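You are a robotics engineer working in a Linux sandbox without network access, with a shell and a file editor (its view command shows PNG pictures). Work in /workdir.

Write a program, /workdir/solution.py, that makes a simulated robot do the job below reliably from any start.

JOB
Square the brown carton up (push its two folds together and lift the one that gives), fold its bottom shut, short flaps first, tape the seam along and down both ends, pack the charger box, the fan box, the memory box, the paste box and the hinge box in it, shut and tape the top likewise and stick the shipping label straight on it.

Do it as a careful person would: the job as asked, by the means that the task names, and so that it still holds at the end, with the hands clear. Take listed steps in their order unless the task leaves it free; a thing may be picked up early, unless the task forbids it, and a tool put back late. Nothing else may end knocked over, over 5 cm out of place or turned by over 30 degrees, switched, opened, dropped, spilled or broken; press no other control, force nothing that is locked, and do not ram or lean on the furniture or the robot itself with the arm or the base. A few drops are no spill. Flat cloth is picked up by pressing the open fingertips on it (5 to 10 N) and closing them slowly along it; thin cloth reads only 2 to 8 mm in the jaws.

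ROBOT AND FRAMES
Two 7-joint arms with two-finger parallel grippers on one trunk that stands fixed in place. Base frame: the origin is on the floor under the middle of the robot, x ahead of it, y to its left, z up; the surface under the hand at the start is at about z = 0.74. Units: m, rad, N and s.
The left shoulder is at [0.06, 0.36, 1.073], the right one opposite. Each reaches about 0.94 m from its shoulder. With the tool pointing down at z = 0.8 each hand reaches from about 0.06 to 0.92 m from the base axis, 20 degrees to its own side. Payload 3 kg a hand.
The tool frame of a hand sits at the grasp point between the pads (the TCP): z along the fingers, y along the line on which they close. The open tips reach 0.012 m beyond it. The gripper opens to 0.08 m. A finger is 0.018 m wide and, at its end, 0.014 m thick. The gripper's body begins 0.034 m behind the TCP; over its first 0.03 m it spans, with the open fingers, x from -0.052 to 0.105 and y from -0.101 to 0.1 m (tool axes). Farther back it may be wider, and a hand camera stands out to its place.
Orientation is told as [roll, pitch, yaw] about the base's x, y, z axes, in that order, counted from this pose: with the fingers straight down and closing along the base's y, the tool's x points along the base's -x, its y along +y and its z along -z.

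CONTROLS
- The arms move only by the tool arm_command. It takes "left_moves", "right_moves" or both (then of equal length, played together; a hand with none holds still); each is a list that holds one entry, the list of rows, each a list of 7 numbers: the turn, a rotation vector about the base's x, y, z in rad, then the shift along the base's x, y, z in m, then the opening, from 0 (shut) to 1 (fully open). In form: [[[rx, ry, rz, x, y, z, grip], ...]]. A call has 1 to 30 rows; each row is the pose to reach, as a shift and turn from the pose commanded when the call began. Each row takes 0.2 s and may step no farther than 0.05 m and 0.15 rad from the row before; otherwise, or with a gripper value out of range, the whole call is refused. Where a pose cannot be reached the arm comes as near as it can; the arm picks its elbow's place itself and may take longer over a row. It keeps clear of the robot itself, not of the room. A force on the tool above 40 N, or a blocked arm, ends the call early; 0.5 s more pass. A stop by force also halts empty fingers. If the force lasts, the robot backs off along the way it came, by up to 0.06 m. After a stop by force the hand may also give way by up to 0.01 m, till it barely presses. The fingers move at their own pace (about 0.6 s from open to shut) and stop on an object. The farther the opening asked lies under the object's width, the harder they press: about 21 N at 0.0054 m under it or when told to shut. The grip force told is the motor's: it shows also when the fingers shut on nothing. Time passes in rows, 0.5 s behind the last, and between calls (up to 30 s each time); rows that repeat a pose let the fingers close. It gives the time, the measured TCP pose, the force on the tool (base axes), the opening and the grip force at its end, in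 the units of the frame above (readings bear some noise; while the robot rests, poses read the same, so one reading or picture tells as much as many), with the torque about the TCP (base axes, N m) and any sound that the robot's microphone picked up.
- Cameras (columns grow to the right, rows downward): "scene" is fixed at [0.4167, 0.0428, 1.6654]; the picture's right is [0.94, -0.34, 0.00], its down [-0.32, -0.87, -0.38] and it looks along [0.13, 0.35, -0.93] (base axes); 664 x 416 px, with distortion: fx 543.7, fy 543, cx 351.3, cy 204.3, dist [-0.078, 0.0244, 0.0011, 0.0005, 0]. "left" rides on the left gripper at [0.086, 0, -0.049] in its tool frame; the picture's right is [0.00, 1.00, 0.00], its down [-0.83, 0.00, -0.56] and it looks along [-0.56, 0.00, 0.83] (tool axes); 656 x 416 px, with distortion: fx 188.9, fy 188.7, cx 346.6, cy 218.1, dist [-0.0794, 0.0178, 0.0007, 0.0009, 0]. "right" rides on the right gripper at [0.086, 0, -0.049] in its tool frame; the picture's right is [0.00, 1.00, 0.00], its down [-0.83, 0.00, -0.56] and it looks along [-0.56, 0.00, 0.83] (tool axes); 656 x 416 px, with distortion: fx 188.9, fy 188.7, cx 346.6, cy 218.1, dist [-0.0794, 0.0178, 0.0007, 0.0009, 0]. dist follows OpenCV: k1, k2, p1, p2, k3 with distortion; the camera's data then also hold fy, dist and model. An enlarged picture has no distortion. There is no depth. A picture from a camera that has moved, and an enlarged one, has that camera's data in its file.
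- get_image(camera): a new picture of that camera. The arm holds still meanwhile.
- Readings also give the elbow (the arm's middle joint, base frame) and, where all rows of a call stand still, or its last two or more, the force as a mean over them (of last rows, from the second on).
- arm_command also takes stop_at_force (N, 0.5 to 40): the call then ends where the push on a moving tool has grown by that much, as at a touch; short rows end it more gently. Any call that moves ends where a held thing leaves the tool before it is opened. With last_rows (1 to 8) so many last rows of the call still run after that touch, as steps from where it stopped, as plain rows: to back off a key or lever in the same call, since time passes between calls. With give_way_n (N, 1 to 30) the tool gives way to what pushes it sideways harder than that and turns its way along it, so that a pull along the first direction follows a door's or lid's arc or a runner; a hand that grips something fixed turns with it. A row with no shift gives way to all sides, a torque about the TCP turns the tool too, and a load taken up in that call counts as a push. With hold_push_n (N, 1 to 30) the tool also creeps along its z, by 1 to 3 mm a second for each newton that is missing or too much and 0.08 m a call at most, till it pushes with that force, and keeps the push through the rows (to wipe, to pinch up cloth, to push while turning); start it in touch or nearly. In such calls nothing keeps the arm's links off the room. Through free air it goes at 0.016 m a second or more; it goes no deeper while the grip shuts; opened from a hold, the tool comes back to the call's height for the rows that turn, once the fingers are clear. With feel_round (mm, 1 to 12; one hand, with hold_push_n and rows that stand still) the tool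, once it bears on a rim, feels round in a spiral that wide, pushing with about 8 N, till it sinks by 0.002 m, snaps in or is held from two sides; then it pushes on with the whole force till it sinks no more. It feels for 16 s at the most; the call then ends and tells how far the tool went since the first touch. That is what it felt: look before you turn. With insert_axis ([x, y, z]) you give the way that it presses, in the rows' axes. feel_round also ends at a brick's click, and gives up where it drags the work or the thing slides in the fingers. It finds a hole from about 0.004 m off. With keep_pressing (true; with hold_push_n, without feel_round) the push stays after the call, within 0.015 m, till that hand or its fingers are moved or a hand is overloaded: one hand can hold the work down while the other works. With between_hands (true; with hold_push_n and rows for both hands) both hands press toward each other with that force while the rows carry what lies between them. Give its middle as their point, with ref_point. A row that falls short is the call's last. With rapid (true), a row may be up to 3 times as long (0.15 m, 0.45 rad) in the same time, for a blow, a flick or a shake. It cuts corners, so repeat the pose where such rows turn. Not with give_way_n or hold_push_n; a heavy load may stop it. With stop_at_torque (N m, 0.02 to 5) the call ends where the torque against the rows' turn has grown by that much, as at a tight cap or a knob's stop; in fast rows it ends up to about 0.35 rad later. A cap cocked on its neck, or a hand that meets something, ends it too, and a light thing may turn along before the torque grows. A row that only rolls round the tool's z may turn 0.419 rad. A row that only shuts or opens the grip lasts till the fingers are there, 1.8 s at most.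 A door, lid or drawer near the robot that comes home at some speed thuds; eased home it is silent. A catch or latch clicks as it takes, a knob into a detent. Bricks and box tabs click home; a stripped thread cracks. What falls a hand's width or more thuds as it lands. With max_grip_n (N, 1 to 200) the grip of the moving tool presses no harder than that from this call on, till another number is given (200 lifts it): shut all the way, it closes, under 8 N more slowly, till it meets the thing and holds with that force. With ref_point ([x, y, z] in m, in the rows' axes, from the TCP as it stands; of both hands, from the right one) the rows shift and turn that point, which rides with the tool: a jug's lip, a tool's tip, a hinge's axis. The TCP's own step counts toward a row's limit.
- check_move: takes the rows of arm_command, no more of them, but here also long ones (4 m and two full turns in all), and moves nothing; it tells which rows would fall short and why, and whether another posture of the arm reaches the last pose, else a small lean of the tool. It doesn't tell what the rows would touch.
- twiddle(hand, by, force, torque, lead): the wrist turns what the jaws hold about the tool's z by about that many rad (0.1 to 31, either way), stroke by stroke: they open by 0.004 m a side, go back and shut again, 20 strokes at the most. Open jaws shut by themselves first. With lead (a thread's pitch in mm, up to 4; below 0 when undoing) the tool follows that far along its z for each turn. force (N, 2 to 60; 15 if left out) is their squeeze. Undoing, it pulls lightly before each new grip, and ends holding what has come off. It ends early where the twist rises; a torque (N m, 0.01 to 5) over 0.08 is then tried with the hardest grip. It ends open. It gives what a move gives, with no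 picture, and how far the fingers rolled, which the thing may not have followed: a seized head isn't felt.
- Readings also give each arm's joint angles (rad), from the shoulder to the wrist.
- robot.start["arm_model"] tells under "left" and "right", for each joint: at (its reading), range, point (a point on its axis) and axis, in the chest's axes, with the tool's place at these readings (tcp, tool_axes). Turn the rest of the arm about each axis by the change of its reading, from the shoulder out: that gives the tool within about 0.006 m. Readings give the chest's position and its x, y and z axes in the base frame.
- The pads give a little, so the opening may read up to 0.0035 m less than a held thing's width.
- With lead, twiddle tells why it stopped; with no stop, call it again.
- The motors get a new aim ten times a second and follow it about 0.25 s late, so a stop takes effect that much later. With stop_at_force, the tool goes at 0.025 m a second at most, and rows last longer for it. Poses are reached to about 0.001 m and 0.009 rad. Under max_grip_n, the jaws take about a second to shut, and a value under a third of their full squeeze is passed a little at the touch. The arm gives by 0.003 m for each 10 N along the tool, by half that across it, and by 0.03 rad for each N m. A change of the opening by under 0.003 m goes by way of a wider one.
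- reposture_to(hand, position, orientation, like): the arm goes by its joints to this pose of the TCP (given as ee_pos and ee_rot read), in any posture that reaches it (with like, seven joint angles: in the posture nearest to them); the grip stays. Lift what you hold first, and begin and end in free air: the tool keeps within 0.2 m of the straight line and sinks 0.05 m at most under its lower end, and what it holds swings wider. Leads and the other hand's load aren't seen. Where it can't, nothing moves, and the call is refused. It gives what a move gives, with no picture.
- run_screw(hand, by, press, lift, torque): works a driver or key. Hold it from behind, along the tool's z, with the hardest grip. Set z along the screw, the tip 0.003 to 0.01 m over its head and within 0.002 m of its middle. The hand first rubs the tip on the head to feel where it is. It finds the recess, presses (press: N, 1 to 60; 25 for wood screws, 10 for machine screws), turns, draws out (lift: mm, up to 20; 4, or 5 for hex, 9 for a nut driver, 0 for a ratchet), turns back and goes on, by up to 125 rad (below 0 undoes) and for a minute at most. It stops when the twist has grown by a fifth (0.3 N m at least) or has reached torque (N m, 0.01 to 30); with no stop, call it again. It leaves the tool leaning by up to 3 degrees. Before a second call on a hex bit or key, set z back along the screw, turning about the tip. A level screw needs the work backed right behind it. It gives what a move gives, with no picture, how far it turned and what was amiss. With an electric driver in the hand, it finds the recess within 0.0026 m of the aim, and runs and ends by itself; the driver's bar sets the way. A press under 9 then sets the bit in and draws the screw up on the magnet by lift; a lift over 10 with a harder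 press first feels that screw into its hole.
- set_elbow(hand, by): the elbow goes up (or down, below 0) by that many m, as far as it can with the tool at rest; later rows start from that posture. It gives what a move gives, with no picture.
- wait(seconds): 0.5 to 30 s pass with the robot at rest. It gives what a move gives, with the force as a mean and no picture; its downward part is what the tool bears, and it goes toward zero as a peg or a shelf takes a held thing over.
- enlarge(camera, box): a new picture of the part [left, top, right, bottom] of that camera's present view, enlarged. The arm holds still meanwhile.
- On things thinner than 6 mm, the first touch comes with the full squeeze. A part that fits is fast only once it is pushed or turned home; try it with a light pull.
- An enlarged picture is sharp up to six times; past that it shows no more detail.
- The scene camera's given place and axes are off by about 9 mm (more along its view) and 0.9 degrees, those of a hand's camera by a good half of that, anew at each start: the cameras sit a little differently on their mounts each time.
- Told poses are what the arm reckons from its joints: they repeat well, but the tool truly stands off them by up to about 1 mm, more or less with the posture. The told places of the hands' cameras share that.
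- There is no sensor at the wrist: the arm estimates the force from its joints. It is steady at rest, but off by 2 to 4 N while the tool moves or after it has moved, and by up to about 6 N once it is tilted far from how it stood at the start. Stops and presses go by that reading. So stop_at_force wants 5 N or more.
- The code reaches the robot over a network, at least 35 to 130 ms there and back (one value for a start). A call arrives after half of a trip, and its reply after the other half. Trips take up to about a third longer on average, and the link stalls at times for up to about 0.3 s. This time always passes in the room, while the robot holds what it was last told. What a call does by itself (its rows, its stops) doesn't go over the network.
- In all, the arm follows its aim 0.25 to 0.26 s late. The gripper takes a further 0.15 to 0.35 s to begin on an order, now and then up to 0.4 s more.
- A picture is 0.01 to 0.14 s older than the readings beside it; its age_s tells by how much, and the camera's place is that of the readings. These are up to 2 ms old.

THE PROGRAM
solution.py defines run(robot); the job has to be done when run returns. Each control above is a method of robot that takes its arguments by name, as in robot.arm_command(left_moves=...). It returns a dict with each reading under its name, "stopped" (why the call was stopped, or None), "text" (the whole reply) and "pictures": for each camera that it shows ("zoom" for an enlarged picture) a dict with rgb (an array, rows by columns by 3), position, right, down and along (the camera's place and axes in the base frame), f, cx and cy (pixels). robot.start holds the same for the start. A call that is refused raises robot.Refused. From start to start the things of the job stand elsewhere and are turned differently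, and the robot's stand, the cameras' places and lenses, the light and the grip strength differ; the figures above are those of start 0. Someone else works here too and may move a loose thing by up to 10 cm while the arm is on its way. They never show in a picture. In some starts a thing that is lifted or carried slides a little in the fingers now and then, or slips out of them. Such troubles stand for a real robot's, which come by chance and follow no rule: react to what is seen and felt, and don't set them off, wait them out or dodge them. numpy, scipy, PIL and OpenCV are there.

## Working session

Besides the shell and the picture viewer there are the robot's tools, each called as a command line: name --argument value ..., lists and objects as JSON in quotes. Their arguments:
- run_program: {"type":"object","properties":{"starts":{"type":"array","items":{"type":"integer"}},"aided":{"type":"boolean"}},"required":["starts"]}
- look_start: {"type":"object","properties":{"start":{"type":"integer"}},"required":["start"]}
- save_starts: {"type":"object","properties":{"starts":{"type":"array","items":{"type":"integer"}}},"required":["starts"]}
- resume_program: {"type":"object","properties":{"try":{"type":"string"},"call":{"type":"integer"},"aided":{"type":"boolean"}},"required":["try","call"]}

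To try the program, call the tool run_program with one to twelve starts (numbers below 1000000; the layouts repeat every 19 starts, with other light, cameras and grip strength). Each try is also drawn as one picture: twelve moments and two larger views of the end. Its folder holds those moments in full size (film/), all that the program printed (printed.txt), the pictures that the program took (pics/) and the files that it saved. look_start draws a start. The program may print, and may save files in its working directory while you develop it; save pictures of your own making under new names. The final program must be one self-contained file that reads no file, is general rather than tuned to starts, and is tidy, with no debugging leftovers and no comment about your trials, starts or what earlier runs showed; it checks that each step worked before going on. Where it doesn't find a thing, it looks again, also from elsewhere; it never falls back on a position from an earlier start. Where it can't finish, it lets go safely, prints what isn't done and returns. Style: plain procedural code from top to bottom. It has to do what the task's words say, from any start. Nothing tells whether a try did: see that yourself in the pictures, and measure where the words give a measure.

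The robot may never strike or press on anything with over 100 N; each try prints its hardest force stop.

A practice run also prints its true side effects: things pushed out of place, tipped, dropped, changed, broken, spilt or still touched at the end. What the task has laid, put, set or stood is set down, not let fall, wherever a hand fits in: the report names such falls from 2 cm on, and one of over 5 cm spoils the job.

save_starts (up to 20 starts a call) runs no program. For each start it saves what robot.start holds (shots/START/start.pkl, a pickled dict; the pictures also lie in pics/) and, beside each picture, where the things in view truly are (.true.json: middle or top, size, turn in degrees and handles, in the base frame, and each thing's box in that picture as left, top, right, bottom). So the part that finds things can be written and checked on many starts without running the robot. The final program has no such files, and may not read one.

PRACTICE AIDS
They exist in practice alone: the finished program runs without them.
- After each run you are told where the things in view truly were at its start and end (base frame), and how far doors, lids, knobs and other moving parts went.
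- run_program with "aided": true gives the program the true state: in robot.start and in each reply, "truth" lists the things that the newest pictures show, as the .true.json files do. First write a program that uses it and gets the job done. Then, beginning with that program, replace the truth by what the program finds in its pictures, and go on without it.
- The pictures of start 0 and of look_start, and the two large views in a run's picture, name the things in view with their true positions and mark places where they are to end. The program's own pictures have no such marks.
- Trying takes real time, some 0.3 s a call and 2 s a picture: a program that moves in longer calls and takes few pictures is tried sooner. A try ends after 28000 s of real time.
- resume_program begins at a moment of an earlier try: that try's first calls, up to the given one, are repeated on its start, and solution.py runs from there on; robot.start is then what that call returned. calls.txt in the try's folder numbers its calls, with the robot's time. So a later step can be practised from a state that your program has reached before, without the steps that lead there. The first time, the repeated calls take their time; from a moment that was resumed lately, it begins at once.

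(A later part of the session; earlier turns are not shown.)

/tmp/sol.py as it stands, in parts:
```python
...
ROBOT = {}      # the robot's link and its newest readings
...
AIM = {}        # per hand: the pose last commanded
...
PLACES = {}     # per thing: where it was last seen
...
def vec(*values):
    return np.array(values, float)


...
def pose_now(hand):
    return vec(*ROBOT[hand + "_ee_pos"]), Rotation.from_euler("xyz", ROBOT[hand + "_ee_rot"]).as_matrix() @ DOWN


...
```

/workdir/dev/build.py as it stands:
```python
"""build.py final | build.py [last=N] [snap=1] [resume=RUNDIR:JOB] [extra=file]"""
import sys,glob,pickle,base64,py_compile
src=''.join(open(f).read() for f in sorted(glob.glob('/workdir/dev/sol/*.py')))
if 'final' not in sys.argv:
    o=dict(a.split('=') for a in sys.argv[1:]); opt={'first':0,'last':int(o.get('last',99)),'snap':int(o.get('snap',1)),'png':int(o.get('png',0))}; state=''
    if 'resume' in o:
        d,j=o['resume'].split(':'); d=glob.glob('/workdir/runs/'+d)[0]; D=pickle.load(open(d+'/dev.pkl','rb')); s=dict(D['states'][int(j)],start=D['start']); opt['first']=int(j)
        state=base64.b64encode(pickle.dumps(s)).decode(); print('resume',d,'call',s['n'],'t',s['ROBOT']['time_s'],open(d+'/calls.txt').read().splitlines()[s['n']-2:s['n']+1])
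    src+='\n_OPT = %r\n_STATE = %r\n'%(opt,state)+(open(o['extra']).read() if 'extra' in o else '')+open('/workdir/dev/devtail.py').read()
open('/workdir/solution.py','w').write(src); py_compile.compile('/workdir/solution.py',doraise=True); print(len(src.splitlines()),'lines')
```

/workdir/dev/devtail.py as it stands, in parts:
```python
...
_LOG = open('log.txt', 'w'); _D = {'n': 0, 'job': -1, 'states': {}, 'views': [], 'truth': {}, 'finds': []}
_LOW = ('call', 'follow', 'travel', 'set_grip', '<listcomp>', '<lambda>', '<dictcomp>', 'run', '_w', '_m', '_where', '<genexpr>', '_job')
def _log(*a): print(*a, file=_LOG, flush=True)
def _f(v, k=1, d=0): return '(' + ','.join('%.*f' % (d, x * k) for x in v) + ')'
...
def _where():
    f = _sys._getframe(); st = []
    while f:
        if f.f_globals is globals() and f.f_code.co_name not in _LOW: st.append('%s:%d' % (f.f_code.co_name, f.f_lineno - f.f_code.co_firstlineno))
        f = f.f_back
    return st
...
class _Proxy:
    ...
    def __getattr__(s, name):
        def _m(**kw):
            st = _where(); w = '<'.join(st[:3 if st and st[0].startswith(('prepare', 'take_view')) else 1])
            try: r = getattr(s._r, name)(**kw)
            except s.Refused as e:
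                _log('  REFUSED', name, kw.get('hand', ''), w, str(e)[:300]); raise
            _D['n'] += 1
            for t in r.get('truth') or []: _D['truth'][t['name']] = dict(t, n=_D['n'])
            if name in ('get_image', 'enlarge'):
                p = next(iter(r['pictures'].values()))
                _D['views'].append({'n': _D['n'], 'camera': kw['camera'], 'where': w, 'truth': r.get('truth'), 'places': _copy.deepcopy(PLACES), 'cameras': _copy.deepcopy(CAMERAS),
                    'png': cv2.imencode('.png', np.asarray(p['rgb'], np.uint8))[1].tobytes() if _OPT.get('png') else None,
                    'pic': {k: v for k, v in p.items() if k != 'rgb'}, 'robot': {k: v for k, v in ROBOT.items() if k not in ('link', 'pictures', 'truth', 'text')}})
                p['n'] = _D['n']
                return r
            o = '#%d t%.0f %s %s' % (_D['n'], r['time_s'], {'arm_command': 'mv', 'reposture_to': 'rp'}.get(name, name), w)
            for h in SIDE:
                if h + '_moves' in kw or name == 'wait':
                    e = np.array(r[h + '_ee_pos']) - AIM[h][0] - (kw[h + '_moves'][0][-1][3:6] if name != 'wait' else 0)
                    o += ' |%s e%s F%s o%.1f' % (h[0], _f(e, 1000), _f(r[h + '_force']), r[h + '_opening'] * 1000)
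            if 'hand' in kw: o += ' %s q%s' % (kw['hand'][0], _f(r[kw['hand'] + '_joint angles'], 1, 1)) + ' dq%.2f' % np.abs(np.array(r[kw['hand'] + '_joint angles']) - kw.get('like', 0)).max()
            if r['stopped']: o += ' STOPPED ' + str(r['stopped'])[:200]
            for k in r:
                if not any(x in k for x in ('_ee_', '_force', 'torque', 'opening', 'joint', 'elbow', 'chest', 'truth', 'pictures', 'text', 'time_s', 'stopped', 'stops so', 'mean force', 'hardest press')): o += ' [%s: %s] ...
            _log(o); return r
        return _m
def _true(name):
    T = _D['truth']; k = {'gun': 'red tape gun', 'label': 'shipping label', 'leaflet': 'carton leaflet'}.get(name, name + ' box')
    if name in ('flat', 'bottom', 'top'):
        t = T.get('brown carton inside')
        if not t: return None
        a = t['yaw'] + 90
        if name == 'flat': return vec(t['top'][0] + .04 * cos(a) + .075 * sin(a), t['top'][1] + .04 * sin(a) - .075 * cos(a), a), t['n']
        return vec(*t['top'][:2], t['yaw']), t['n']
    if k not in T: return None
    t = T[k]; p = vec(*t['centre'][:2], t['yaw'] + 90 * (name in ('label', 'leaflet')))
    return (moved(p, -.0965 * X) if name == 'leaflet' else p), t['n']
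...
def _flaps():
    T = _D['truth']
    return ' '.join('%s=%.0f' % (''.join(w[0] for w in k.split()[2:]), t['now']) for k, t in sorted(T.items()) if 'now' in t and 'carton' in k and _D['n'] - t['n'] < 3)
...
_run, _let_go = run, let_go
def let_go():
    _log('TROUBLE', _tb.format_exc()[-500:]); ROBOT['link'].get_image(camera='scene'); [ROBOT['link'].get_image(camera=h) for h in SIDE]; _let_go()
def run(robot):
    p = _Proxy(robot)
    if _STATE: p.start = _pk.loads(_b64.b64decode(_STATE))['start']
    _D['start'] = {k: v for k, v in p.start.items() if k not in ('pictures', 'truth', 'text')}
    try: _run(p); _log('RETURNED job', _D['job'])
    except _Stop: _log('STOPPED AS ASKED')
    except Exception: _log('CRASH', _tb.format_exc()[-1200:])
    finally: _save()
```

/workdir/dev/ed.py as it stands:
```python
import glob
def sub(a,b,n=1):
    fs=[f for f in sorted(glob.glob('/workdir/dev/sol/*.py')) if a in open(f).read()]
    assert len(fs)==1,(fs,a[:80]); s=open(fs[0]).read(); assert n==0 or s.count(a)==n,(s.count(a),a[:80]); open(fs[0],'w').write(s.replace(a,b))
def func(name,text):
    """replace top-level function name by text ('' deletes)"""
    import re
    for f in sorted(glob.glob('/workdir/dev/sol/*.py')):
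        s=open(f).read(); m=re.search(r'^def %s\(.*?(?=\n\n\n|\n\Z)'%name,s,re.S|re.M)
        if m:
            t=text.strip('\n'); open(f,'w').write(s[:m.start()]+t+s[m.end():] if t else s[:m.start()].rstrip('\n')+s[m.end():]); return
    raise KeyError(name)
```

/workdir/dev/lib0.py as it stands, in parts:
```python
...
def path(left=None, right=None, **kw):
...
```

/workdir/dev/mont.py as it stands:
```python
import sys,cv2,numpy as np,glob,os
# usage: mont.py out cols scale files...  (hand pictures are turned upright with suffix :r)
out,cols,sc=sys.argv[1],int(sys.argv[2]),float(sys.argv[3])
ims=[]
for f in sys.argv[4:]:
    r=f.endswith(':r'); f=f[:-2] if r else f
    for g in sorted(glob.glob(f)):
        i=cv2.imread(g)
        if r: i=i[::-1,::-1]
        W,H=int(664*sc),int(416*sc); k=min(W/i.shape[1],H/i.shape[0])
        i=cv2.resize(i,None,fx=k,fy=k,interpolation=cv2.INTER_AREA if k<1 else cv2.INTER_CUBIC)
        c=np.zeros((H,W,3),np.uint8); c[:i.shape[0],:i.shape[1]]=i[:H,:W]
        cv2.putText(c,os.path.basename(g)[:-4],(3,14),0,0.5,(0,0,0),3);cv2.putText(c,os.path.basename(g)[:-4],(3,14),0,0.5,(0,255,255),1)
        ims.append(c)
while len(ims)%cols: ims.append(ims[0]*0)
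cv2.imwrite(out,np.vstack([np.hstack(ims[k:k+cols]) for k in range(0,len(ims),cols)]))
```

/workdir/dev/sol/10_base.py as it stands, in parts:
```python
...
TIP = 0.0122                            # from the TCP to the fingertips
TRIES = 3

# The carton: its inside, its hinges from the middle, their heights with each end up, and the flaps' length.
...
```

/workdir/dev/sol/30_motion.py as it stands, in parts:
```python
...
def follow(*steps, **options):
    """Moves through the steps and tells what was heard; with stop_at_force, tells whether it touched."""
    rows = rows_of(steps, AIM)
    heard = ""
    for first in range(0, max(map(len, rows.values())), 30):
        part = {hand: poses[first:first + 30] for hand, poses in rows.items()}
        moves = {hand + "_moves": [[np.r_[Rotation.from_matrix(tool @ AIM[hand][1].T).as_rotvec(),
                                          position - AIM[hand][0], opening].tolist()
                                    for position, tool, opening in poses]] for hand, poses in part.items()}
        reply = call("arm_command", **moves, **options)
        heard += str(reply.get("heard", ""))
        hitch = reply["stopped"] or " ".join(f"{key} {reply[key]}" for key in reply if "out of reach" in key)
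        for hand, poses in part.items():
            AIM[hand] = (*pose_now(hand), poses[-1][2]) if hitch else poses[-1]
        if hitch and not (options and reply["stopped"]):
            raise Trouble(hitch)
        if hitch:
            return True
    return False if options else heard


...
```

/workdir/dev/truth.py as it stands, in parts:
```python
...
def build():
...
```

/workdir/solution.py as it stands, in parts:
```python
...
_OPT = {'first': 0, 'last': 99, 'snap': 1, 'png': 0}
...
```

```bash
cd /workdir; cat > dev/lg.sh <<'E'
#!/bin/bash
# lg.sh RUNGLOB JOB [JOBEND] : log of a job without routine lines
for d in /workdir/runs/$1; do echo "== $(basename $d)"; awk -v a="JOB $2 " -v b="JOB $((${3:-$2}+1)) " 'index($0,a)==1{p=1} index($0,b)==1{p=0} p' $d/log.txt | grep -vE "^    fit |^JOB" | awk '/STOPPED|REFUSED|\[/ || !/prepare:[0-9]+<look|mv prepare/' | sed -e 's/(cpu [0-9.]*)//' -e 's/(the readings are.*measured one//' -e 's/-0\([,)]\)/0\1/g' -e 's/e(0,0,0) //g' -e 's/prepare:[0-9]*<//' | cut -c1-${W:-200} | head -${N:-200}; done
E
chmod +x dev/lg.sh; N=32 dev/lg.sh '033*' 3
```

```text
== 033_start12
    locate True bottom (0.4484,0.1177,1.0,1.2,83.1,84.9,60.1,53.6) ERR(-2,-4) -0.0 bbf=53 btf=1 bw=91 fbf=53 lbf=88 rbf=92 rw=89 
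#82 t225 rp run_tape:3<tape_shut:3 r q(0.6,-0.2,-0.0,2.4,-0.0,0.9,0.3) dq0.05
#83 t227 rp run_tape:3<tape_shut:3 l q(0.6,-0.4,-0.2,2.6,-0.1,1.0,-2.6) dq0.00
#85 t230 mv take_gun:2 |r F(2,0,1) o48.0
    locate True gun (0.4990,-0.1108,9.7) ERR(-3,0) -0.3  
#87 t232 mv take_gun:5 |r e(1,0,0) F(0,0,1) o48.0
#88 t234 mv take_gun:6 |r F(2,0,2) o48.0
#89 t235 mv take_gun:7 |r F(3,1,2) o21.9
#90 t238 mv take_gun:9 |r e(0,-1,-1) F(1,0,-4) o21.9
#91 t244 mv run_tape:8 |l e(1,-2,5) F(-1,1,15) o43.2 |r e(0,0,-1) F(1,-3,-1) o21.9
#92 t245 mv run_tape:8 |l e(1,-2,5) F(0,1,13) o43.2 |r F(2,0,-2) o21.9
#93 t247 mv run_tape:10 |r e(1,-1,0) F(5,-3,-5) o21.9 [heard: rip]
#94 t254 mv run_tape:17 |l F(-1,1,1) o43.8 |r F(3,0,-3) o21.9 [heard: rip]
#95 t261 mv run_tape:17 |l F(-1,-1,0) o43.8 |r F(2,-1,-2) o21.9 [heard: snap]
#96 t267 mv run_tape:17 |l e(0,0,-1) F(0,2,2) o59.8 |r e(-1,0,0) F(2,-1,-3) o21.9
#97 t270 mv run_tape:17 |l F(-1,0,0) o59.8 |r e(0,3,11) F(0,-3,25) o30.6
#98 t271 mv run_tape:19 |r e(0,2,6) F(-1,-1,11) o30.7
#99 t272 mv run_tape:19 |r e(3,0,3) F(6,-2,4) o26.0
#100 t274 mv run_tape:19 |r e(1,0,1) F(7,-2,-1) o25.3
#101 t275 mv run_tape:19 |r e(2,0,1) F(3,0,-2) o25.1
#102 t278 mv run_tape:21 |l e(0,-1,0) F(-2,1,1) o43.8 |r F(2,-2,-3) o21.9
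#103 t283 mv put_gun_back:1 |r F(4,-1,-2) o21.9
#104 t286 mv put_gun_back:2 |r e(0,0,1) F(2,-2,-1) o21.9
#105 t288 mv put_gun_back:3 |r F(1,-1,2) o47.9
#106 t290 mv put_gun_back:4 |r e(-1,0,0) F(3,-1,1) o47.9
    locate False bottom (0.4480,0.1177,1.0,1.2,83.1,84.9,90.0,90.0) ERR(247,-2) -2.0 bbf=90 btf=0 bw=92 fbf=90 ftf=1 lbf=90 ltf=1 lw=88 
    locate False bottom (0.4480,0.1177,1.0,1.2,83.1,84.9,90.0,90.0) ERR(247,-2) -2.0 bbf=90 btf=0 bw=92 fbf=90 lbf=90 ltf=1 lw=88 
    locate False bottom (0.4480,0.1177,1.0,1.2,83.1,84.9,90.0,90.0) ERR(247,-2) -2.0 btf=0 bw=92 lbf=90 ltf=1 lw=88 
    locate False bottom (0.4480,0.1177,1.0,1.2,83.1,84.9,90.0,90.0) ERR(247,-2) -2.0 lbf=90 ltf=1 lw=88 
TROUBLE 1386, in run
    job(*arguments)
    ~~~^^^^^^^^^^^^
== 033_start2
    locate True bottom (0.4829,0.0843,1.6,1.6,85.4,85.8,55.3,59.4) ERR(1,-2) -0.4 bbf=53 btf=0 bw=91 fbf=53 ftf=2 lbf=88 rbf=91 rw=89 
#82 t216 rp run_tape:3<tape_shut:3 r q(0.4,-0.1,-0.0,2.3,-0.0,0.9,0.2) dq0.02
#83 t219 rp run_tape:3<tape_shut:3 l q(0.5,-0.3,-0.0,2.4,0.0,1.0,-2.6) dq0.01
#85 t221 mv take_gun:2 |r e(0,0,1) F(-2,-1,0) o48.1
    locate True gun (0.5511,-0.1622,10.0) ERR(-1,-1) 0.0  
#87 t223 mv take_gun:5 |r F(0,0,1) o48.1
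#88 t225 mv take_gun:6 |r F(-2,0,2) o48.1
#89 t226 mv take_gun:7 |r F(-1,0,2) o22.1
#90 t229 mv take_gun:9 |r e(0,-1,0) F(1,1,-4) o22.1
#91 t235 mv run_tape:8 |l e(0,-1,5) F(-1,-1,13) o43.0 |r e(0,-1,0) F(2,2,-4) o21.8
#92 t237 mv run_tape:8 |l e(0,-1,5) F(0,-1,13) o43.0 |r e(-1,0,0) F(2,2,-5) o21.8
#93 t238 mv run_tape:10 |r e(1,-1,0) F(5,1,-5) o22.1
#94 t240 mv run_tape:10 |r e(1,-1,0) F(6,0,-6) o22.1 [heard: rip]
#95 t246 mv run_tape:17 |l F(0,-2,0) o44.1 |r F(1,-1,-4) o22.1 [heard: rip]
#96 t253 mv run_tape:17 |l F(0,-3,0) o44.1 |r e(0,-1,0) F(3,1,-5) o21.8 [heard: snap]
#97 t260 mv run_tape:17 |l F(0,0,0) o60.1 |r F(2,2,-6) o21.8
#98 t262 mv run_tape:17 |l e(0,0,1) F(0,-1,-1) o60.1 |r e(2,1,7) F(3,1,13) o24.8
#99 t264 mv run_tape:19 |r F(5,0,-3) o24.1
#100 t265 mv run_tape:19 |r F(4,1,-4) o24.1
#101 t266 mv run_tape:19 |r F(4,0,-4) o24.1
#102 t267 mv run_tape:19 |r e(1,0,1) F(2,1,-4) o24.1
#103 t270 mv run_tape:21 |l F(0,-1,-1) o44.1 |r F(1,3,-4) o22.1
#104 t275 mv put_gun_back:1 |r e(0,0,1) F(-1,0,-4) o22.1
#105 t278 mv put_gun_back:2 |r F(-2,-1,-2) o21.8
#106 t279 mv put_gun_back:3 |r F(-2,-1,0) o47.9
#107 t281 mv put_gun_back:4 |r F(-1,2,0) o47.9
    locate False bottom (0.4795,0.0842,1.6,1.6,85.4,85.8,90.0,90.0) ERR(257,8) -2.4 bbf=90 btf=0 bw=93 fbf=90 lbf=90 ltf=2 lw=87 
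    locate False bottom (0.4795,0.0842,1.6,1.6,85.4,85.8,90.0,90.0) ERR(257,8) -2.4 bbf=90 bw=93 fbf=90 lbf=90 ltf=2 lw=87 
    locate False bottom (0.4795,0.0842,1.6,1.6,85.4,85.8,90.0,90.0) ERR(257,8) -2.4 lbf=90 ltf=2 lw=87 
    locate False bottom (0.4795,0.0842,1.6,1.6,85.4,85.8,90.0,90.0) ERR(257,8) -2.4 ltf=2 lw=87 
TROUBLE 1386, in run
    job(*arguments)
== 033_start3
    locate True bottom (0.5423,0.0662,1.3,0.3,82.0,82.3,54.2,53.5) ERR(-1,0) 0.3 bbf=53 btf=1 bw=90 fbf=53 lbf=87 rbf=92 rw=90 
#82 t218 rp run_tape:3<tape_shut:3 r q(0.4,0.0,-0.0,2.2,0.0,0.9,0.2) dq0.04
#83 t220 rp run_tape:3<tape_shut:3 l q(0.4,-0.1,0.1,2.2,0.0,1.0,-2.7) dq0.09
#85 t223 mv take_gun:2 |r F(-1,0,2) o47.9
    locate True gun (0.6035,-0.1602,10.0) ERR(2,1) -0.0  
#87 t225 mv take_gun:5 |r F(-2,0,1) o47.9
#88 t227 mv take_gun:6 |r e(0,0,-1) F(-1,-1,1) o47.9
#89 t228 mv take_gun:7 |r F(0,0,0) o21.8
#90 t231 mv take_gun:9 |r e(0,-1,-1) F(-2,-1,-4) o21.8
#91 t238 mv run_tape:8 |l e(0,-1,5) F(-2,0,13) o43.5 |r F(2,2,-1) o21.8
#92 t239 mv run_tape:8 |l e(0,-1,5) F(-1,0,13) o43.5 |r F(2,1,-1) o21.8
#93 t241 mv run_tape:10 |r e(1,-1,1) F(7,0,-3) o21.8 [heard: rip]
#94 t247 mv run_tape:17 |l F(0,-3,1) o43.9 |r e(0,0,3) F(3,0,5) o21.8 [heard: rip, rip, rip]
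#95 t254 mv run_tape:17 |l F(0,-2,1) o43.9 |r e(0,0,2) F(3,1,6) o21.8 [heard: rip, rip, rip, rip]
#96 t260 mv run_tape:17 |l e(0,-1,5) F(-1,-1,11) o59.8 |r e(-1,0,1) F(0,0,3) o21.8 [heard: rip]
#97 t263 mv run_tape:17 |l e(2,1,5) F(6,0,7) o60.2 |r e(-5,2,9) F(-16,-2,27) o28.6
#98 t264 mv run_tape:19 |r e(-5,2,10) F(-15,-2,28) o29.2
#99 t266 mv run_tape:19 |r e(-7,2,9) F(2,0,-1) o23.5 STOPPED stopped in row 3 (right hand): the force on the tool passed its limit at 44 N 
TROUBLE ']); f(*a)
                                                 ~^^^^
  File "solution.py", line 1155, in tape_shut
    run_tape(end)
    ~~~~~~~~^^^^^
  File "solution.py", line 1145, in run_tape
    if "snap" in follow(cut):
                 ~~~~~~^^^^^
  File "solution.py", line 318, in follow
    raise Trouble(hitch)
<run_path>.Trouble: stopped in row 3 (right hand): the force on the tool passed its limit at 44 N 

#103 t267 mv let_go:7 |l e(-1,-1,0) F(0,-2,3) o79.9
#104 t269 mv let_go:8 |l e(-1,0,-1) F(1,0,-1) o79.9
== 033_start9
    locate True bottom (0.4899,0.1205,1.0,1.0,84.3,82.3,53.8,54.1) ERR(0,0) 0.0 bbf=53 btf=1 bw=90 fbf=53 ftf=1 lbf=88 rbf=92 rw=90 
#82 t220 rp run_tape:3<tape_shut:3 r q(0.4,-0.1,0.1,2.3,0.0,0.9,0.3) dq0.08
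#83 t222 rp run_tape:3<tape_shut:3 l q(0.4,-0.3,-0.0,2.5,0.0,1.0,-2.7) dq0.01
#85 t225 mv take_gun:2 |r F(3,-3,-1) o48.0
    locate True gun (0.5519,-0.1097,9.8) ERR(0,1) -0.2  
#87 t227 mv take_gun:5 |r F(1,0,-1) o48.0
#88 t229 mv take_gun:6 |r F(1,-1,0) o48.0
#89 t230 mv take_gun:7 |r F(1,-2,0) o22.0
#90 t233 mv take_gun:9 |r e(0,-1,0) F(2,0,-4) o22.0
#91 t239 mv run_tape:8 |l e(0,-1,5) F(-2,1,17) o42.4 |r e(0,0,-1) F(-2,0,-4) o21.8
#92 t240 mv run_tape:8 |l e(0,-1,5) F(-2,2,17) o42.4 |r e(0,0,-1) F(-1,-1,-4) o22.0
#93 t242 mv run_tape:10 |r e(1,-1,0) F(1,0,-4) o22.0
#94 t244 mv run_tape:10 |r e(1,-1,0) F(2,-1,-5) o22.4
#95 t245 mv run_tape:10 |r e(2,-1,0) F(3,-1,-5) o22.4
#96 t247 mv run_tape:10 |r e(1,-1,1) F(2,-1,-5) o22.6
#97 t253 mv run_tape:17 |l F(0,0,-2) o43.6 |r e(0,0,1) F(0,0,-1) o22.0
#98 t260 mv run_tape:17 |l F(1,1,-1) o43.6 |r e(0,0,1) F(0,1,2) o22.0
#99 t266 mv run_tape:17 |l e(1,-1,5) F(-2,0,10) o58.0 |r e(0,0,-1) F(-1,2,-4) o22.0
#100 t269 mv run_tape:17 |l e(1,-1,5) F(-1,0,13) o58.0 |r F(-1,0,-3) o22.0
#101 t270 mv run_tape:19 |r F(-1,0,-4) o22.0
#102 t272 mv run_tape:19 |r e(-3,1,0) F(-7,1,-3) o22.0
#103 t273 mv run_tape:19 |r e(-5,2,2) F(-14,1,4) o22.4
#104 t274 mv run_tape:19 |r e(-7,3,3) F(-16,1,5) o22.4
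#105 t277 mv run_tape:21 |l e(1,0,-1) F(0,1,0) o44.4 |r e(1,0,0) F(-2,0,-4) o22.0
#106 t282 mv put_gun_back:1 |r e(0,0,1) F(2,-1,-2) o22.0
#107 t285 mv put_gun_back:2 |r e(0,0,2) F(0,0,2) o22.0
#108 t287 mv put_gun_back:3 |r e(0,0,2) F(2,0,0) o48.0
#109 t289 mv put_gun_back:4 |r e(-1,0,0) F(2,-1,-1) o48.0
    locate True bottom (0.4843,0.1641,-3.2,1.6,84.1,85.8,73.3,57.7) ERR(-2,0) -0.2 bbf=53 btf=-0 bw=91 fbf=53 ftf=2 lbf=88 rbf=92 rw=89 
    shows bottom 0.66 
    shows bottom 0.74 
#115 t300 rp run_tape:3<tape_shut:3 r q(0.5,-0.1,0.0,2.3,0.0,0.9,0.3) dq0.07
```

View /workdir/runs/033_start2/film.png

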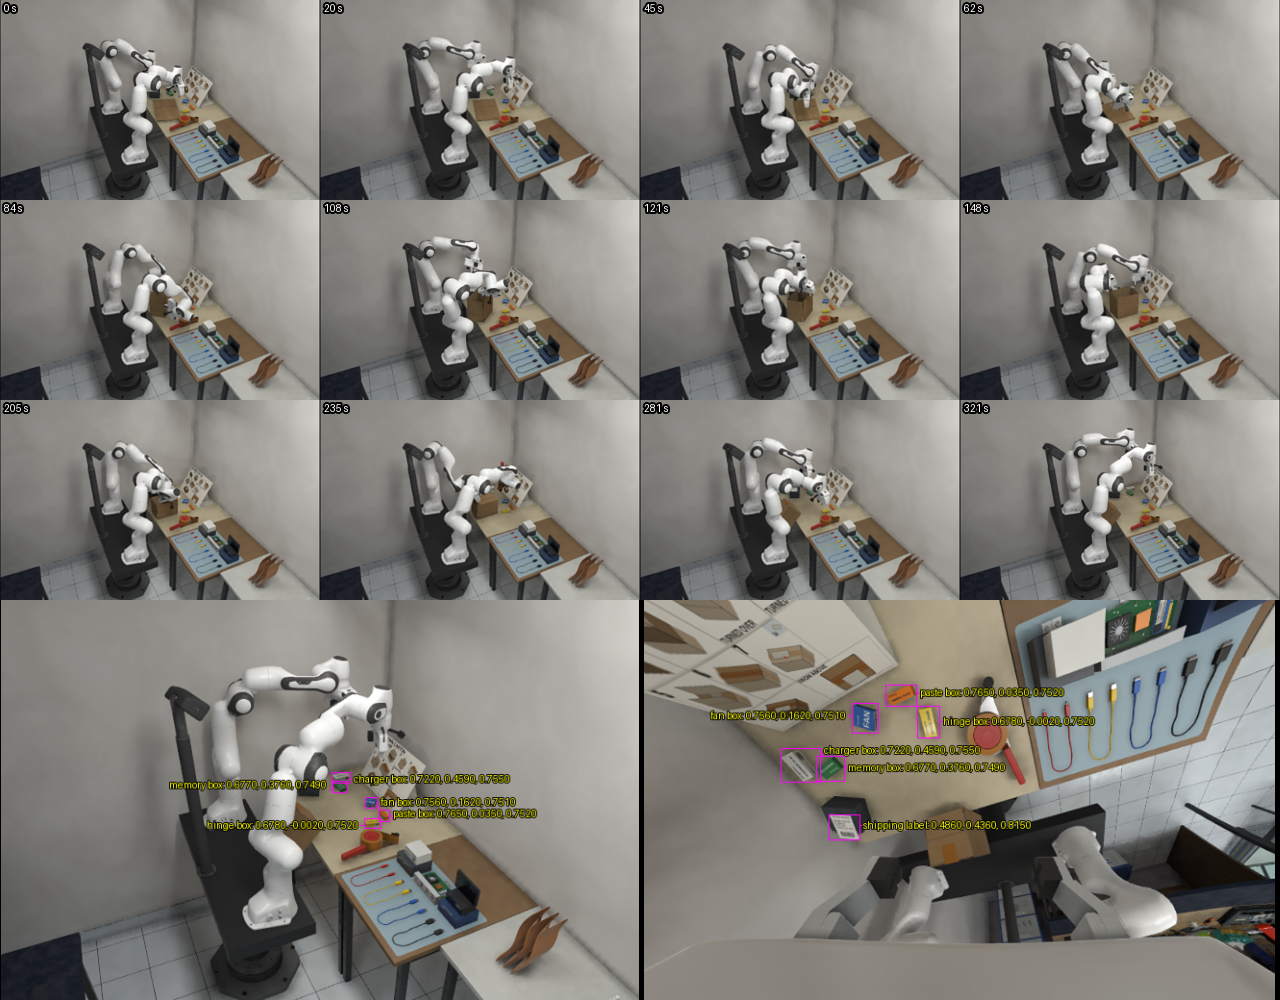

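```bash
cd /workdir
cat dev/exp_tape019.py | head -70; grep -n "def rolled" -A14 dev/steps.py; sed 's/ q \[[^]]*\]//' runs/019_start13/log.txt | grep -v inside | cut -c1-150 | head -60
```

```text
def run(robot):
    init(robot, (.55, 0), 72)
    c = A(0.497, 0.062, ZT); top = 0.9088; far = A(c[0]+0.1135, c[1], top); near = A(c[0]-0.1135, c[1], top)
    def step(*K, v=0.04):
        r = move(right=[rolled(*k) for k in K], v=v); log('   roller', roller() - A(c[0], c[1], top), 'T', r['right_ft_torque']); return r
    for F in (4.5, 6, 7.5, 9):
        if 'heard' in step((far - 0.05*Z, 0, 88, F), (far - 0.043*Z, 0, 88, F)): break
    step((far - 0.006*Z, 0, 88, F))
    step(*[(far - A(.003, 0, .003), a, 88 - a/12, F) for a in (30, 60)], (far - 0.006*X, 90, 80, 9), (far - 0.05*X, 90, 80, 11))
    peek('scene', c + 0.17*Z, 0.4, show='gun')
    CMD['left'] = hold_pose(c, top, -0.08, -0.0053, t=25)
    move(left=[rel('left', 0.03*Z), (c + A(-0.05, 0.2, 0.24), R0)]); peek('scene', c + 0.17*Z, 0.4)
    step(*[(far - 0.05*X + k*(near + 0.056*X - far), 90, 80 - 42*k, 10 - 2*k) for k in np.arange(1, 7)/6]); peek('scene', c + 0.17*Z, 0.4, show='gun')
    move(left=[(c + A(0.06, 0.2, 0.24), R0), hold_pose(c, top, 0.07, 0.02, t=-10, g=.75)]); move(left=hold_pose(c, top, 0.07, -0.005, t=-10, g=.75), v=0.03)
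    step(*[(near - A(-.003, 0, .003), a, 36, F) for a in (120, 150)], (near - 0.006*Z, 180, 35, F), (near - 0.055*Z, 180, 35, F)); peek('scene', c + 0.17*Z, 0.4, show='gun')
    for e in (42, 48, 54, 60):
        r = step((near - 0.055*Z, 180, e, F)); peek('scene', near, 0.25, quiet=True)
        if r.get('heard', 'rip') != 'rip': break
    step((near - A(0.02, 0, 0.06), 180, e, 0)); peek('scene', near, 0.25, show='gun'); pic('left')
97:def rolled(P, a, e, F):
98-    """gun pose with the roller pressed by F on point P of a face whose normal is a degrees up from +x"""
99-    n = A(cosd(a), 0, sind(a)); P = P + 0.0115*n; k = np.cross(Y, P - gun(P, e)[0])
100-    return gun(P - F*(0.0004*n + 0.03*k*(k @ n)), e)
101-def flip(c, c2, top=0.9088):
102-    def P(s, m, turn, t, out):
103-        D = Ry(turn); R = D @ aim(A(0, -s*cosd(t), -sind(t)), -Z)
104-        return tip(m + s*(0.0785 + out)*Y, s*Y, R, 1)
105-    def B(*K, **kw): return move(left=[P(1, *k) for k in K], right=[P(-1, *k) for k in K], **kw)
106-    a = A(c[0], c[1], top - 0.06); b = A(c2[0], c2[1], ZT + 0.06); m = A(c[0], c[1] - 0.02, 0.94); sq = -0.0035
107-    B((a + 0.12*Z, 0, 40, 0.07), (a + 0.02*Z, 0, 18, 0.02), (a, 0, 18, 0.012)); peek('scene', a, 0.7)
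108-    B((a, 0, 18, sq), v=0.02)
109-    B((a + 0.04*Z, 0, 12, sq), (m, 0, 6, sq), (m, 0, 0, sq), (m, 90, 0, sq)); peek('scene', a, 0.7)
110-    B((m, 180, 0, sq), *[(m + (b + 0.01*Z - m)*k, 180, -28*k, sq) for k in (.25, .5, .75, 1)]); peek('scene', a, 0.7)
111-    B((b, 180, -28, sq), v=0.02); B((b, 180, -28, 0.008), v=0.02)
#73 t151 r p [0.6446 0.0595 1.0512] err [ 1.9 -0.5  0.2] 1.4 F [4.3, 0.3, -4.1] o 0.0218 
     heard rip
   roller [ 0.1249 -0.001  -0.0428] T [-0.42, -0.64, 0.15]
#74 t152 r p [0.644  0.0597 1.0885] err [ 1.3 -0.3  0.5] 1.4 F [3.1, 1.3, -4.2] o 0.0218 
     heard rip
   roller [ 0.1245 -0.0004 -0.0055] T [-0.39, -0.39, 0.01]
#75 t155 r p [0.5614 0.0608 1.1057] err [-0.3  0.8  3.3] 0.3 F [1.7, 0.6, 2.9] o 0.0218 
     heard rip, rip
   roller [0.0633 0.0004 0.0104] T [-0.14, 0.12, 0.21]
  peek#77 bbf=90.3 btf=1.4 bw=92.6 fbf=90.3 ftf=0.3 lbf=90.2 lw=87.4 rbf=90.8 rtf=-0.0 rw=87.4
      C [0.499, 0.139, 0.861] yaw -179.0 tilt 90 [0.816, 0.907] 
      red tape gun [0.586, 0.064, 1.069] yaw 3.0 tilt 90 [0.906, 1.231] 
#78 t158 l p [0.4478 0.2622 0.9806] err [0.8 0.2 0.6] 0.2 F [0.8, -0.6, -0.2] o 0.0442 
  peek#79 bbf=90.3 bw=92.6 fbf=90.3 ftf=0.4 lbf=90.2 lw=87.4 rbf=90.8 rw=87.4
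      C [0.499, 0.139, 0.861] yaw -179.0 tilt 90 [0.816, 0.907] 
#80 t164 r p [0.3423 0.0613 1.0786] err [-0.1  1.3  2.1] 1.3 F [-0.2, 0.5, 5.1] o 0.0218 
     heard rip, rip, rip, rip
#81 t168 r p [0.2613 0.0603 1.0547] err [-0.1  0.3  1.9] 1.4 F [2.0, -1.1, 4.4] o 0.0218 
     heard rip
   roller [-0.1084  0.0001  0.0096] T [-0.3, -0.64, 0.37]
  peek#82 bbf=90.3 btf=1.2 bw=92.6 fbf=90.3 ftf=0.5 rbf=90.8 rtf=-0.0 rw=87.4
      C [0.498, 0.139, 0.862] yaw -179.0 tilt 90 [0.816, 0.909] 
      red tape gun [0.305, 0.064, 1.044] yaw 1.0 tilt 90 [0.903, 1.186] 
#83 t170 l p [0.5694 0.0615 0.9427] err [ 0.3 -0.5  0.3] 0.1 F [0.6, -1.0, -0.4] o 0.0602 
#84 t172 l p [0.5701 0.0621 0.9214] err [1.  0.1 4. ] 0.2 F [-2.7, 0.3, 9.7] o 0.0603 
#85 t175 r p [0.2436 0.0598 0.9889] err [-1.5 -0.2  0.1] 1.1 F [-3.6, 2.5, -3.2] o 0.0218 
     heard rip
   roller [-0.1249 -0.0004 -0.0551] T [-0.32, 0.81, 0.17]
  peek#86 bbf=90.3 btf=1.2 bw=92.6 fbf=90.3 ftf=0.5 lw=87.4 rbf=90.8 rtf=-0.0 rw=87.4
      C [0.5, 0.139, 0.861] yaw -179.0 tilt 90 [0.816, 0.907] 
      red tape gun [0.287, 0.063, 0.979] yaw 0.0 tilt 90 [0.838, 1.12] 
#87 t176 r p [0.2619 0.0605 1.0039] err [-0.9  0.5  0.1] 1.4 F [-0.1, 0.0, -3.6] o 0.0218 
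   roller [-0.1246  0.0006 -0.0552] T [-0.29, 0.82, 0.35]
#89 t177 r p [0.2776 0.0601 1.0147] err [-1.7  0.1  0. ] 1.3 F [-1.8, -0.4, -1.7] o 0.0218 
     heard snap
   roller [-0.1251  0.0002 -0.055 ] T [-0.63, 0.94, 0.13]
#91 t179 r p [0.2535 0.0603 1.0078] err [-0.6  0.3  0.2] 0.4 F [0.5, 0.8, -2.8] o 0.0218 
   roller [-0.1457  0.0001 -0.0598] T [-0.58, 0.4, 0.25]
  peek#92 bbf=90.3 btf=1.2 bw=92.6 fbf=90.3 ftf=0.5 rbf=90.8 rtf=-0.0 rw=87.4
      C [0.5, 0.139, 0.861] yaw -179.0 tilt 90 [0.816, 0.907] 
      red tape gun [0.294, 0.064, 0.989] yaw 1.0 tilt 90 [0.833, 1.145] 
  pic#93 bbf=90.3 btf=1.2 bw=92.6 fbf=90.3 lw=87.4 rbf=90.8 rtf=-0.0 rw=87.4
      C [0.5, 0.139, 0.861] yaw -179.0 tilt 90 [0.816, 0.907]
```

```bash
cd /workdir && grep -n "def peek" -A16 dev/lib.py; python3 - <<'E'
import sys; sys.path.insert(0,'/workdir/dev')
from ed import *
sub('max(map(len, rows.values())), 30):','max(map(len, rows.values())), ROWS):')
sub('poses[first:first + 30]','poses[first:first + ROWS]')
sub('TRIES = 3\n','ROWS = 30                               # in one call\nTRIES = 3\n')
s=open('dev/devtail.py').read()
s=s.replace('''            _log(o); return r
''','''            if _peeking(st) and 'right_moves' in kw: o += ' T' + _f(r['right_ft_torque'], 1, 1) + ' g%.0f' % r['right_grasp_force']
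            _log(o)
            if _peeking(st) and not st[0].startswith('prepare'):
                ROBOT.update(r); _peek()
            return r
''')
s=s.replace('''def _true(name):''','''def _peeking(st): return any(x.split(':')[0] in _OPT.get('peek', ()) for x in st[:1])
def _peek(size=None):
    c = _D['scene']; p = PLACES.get('bottom', PLACES.get('top', PLACES.get('flat'))); d = vec(p[0], p[1], .9) - c['position']; z = d @ c['along']; size = size or _OPT.get('size', .55)
    u, v, w = c['cx'] + c['f'] * (d @ c['right']) / z, c['cy'] + c['f'] * (d @ c['down']) / z, c['f'] * size / z / 2
    try: ROBOT['link'].enlarge(camera='scene', box=[int(max(0, u - w)), int(max(0, v - .7 * w)), int(min(663, u + w)), int(min(415, v + .7 * w))])
    except ROBOT['link'].Refused: ROBOT['link'].get_image(camera='scene')
    T = {k: t for k, t in _D['truth'].items() if t['n'] == _D['n']}; o = '       peek'
    for k in ('brown carton inside', 'brown carton', 'brown carton back wall'):
        if k in T: t = T[k]; o += ' %s%s %s' % (k[13:], _f(t.get('top', t.get('centre')), 1000), t.get('yaw', '')); break
    if 'red tape gun' in T and AIM['right'][2] == 0:
        t = T['red tape gun']; p, R = pose_now('right'); o += ' gun in tool %s h%s' % (_f((t['centre'] - p) @ R, 1000), _f((t['handles'][0] - p) @ R, 1000))
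    _log(o, _flaps())
_follow = follow
def follow(*a, **k):
    global ROWS
    ROWS = _OPT.get('rows', 30) if _peeking(_where()) else 30
    return _follow(*a, **k)
def _true(name):''')
s=s.replace("""    try: _run(p)""","""    _D['scene'] = _D['start']['scene'] = p.start.get('scene') or {k: np.array(v) for k, v in p.start['pictures']['scene'].items() if k != 'rgb'}
    try: _run(p)""")
s=s.replace("_log('TROUBLE', _tb.format_exc()[-500:])","_log('TROUBLE', '<'.join(f.name for f in _tb.extract_tb(_sys.exc_info()[2])[:1:-1]), str(_sys.exc_info()[1])[:150])")
s=s.replace("'<genexpr>', '_job')","'<genexpr>', '_job')")
open('dev/devtail.py','w').write(s)
s=open('dev/build.py').read()
s=s.replace("; state=''","; state=''\n    opt.update(peek=o.get('peek','').split(','),rows=int(o.get('rows',30)),size=float(o.get('size',.55)))")
open('dev/build.py','w').write(s)
E
echo 'TRIES = 3
def tape_shut(end):
    find(end); run_tape(end)
' > /tmp/x.py; python3 dev/build.py last=3 peek=run_tape rows=9 extra=/tmp/x.py; python3 dev/mont.py v/a.png 4 0.45 shots/{0,1,2,3,4,5,6,7,8,9,10,11,12,13,14,15,16,17,18}/pics/000_scene.png
```

```text
111:def peek(c, P, size=0.2, show='carton', quiet=False):
112-    if dry(): return
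113-    k = camnow(c); u, v = proj(k, P); w = max(40, size / 2 * k['f'] / ((np.array(P) - k['position']) @ k['along'])); h = w * .63
114-    r = zoom(c, [int(max(0, u - w)), int(max(0, v - h)), int(min(655, u + w)), int(min(415, v + h))])
115-    T = {t['name'].replace('brown carton', 'C'): t for t in r.get('truth', [])}; TR.update(T)
116-    if quiet: return r
117-    log('  peek#%d' % S['n'], ' '.join('%s=%s' % (''.join(w[0] for w in n.split()[1:]), t['now']) for n, t in sorted(T.items()) if 'now' in t))
118-    for n, t in T.items():
119-        if n in ('C', 'C inside') or (show != 'carton' and any(s in n for s in show.split())):
120-            log('     ', n, t.get('centre', t.get('top')), 'yaw', t.get('yaw'), 'tilt', t.get('tilt'), t.get('foot_top_z', ''), t.get('size') if 'gun' not in n and n[0] != 'C' else '')
121-    return r
122-gp = A(-0.042,-0.017,0.002)
123-def gun(roller, lean, az=90):
124-    xg = -A(0,cosd(lean),sind(lean)); zg = -X; Gm = Rz(az)@np.column_stack([xg, np.cross(zg,xg), zg])
125-    return (A(*roller) + Gm @ (gp - A(0.1415,-0.0505,0)), Gm @ R0)
126-def straighten(h):
127-    q = S['q' + h].copy(); q[0] += q[2]; q[2] = 0
1522 lines
```

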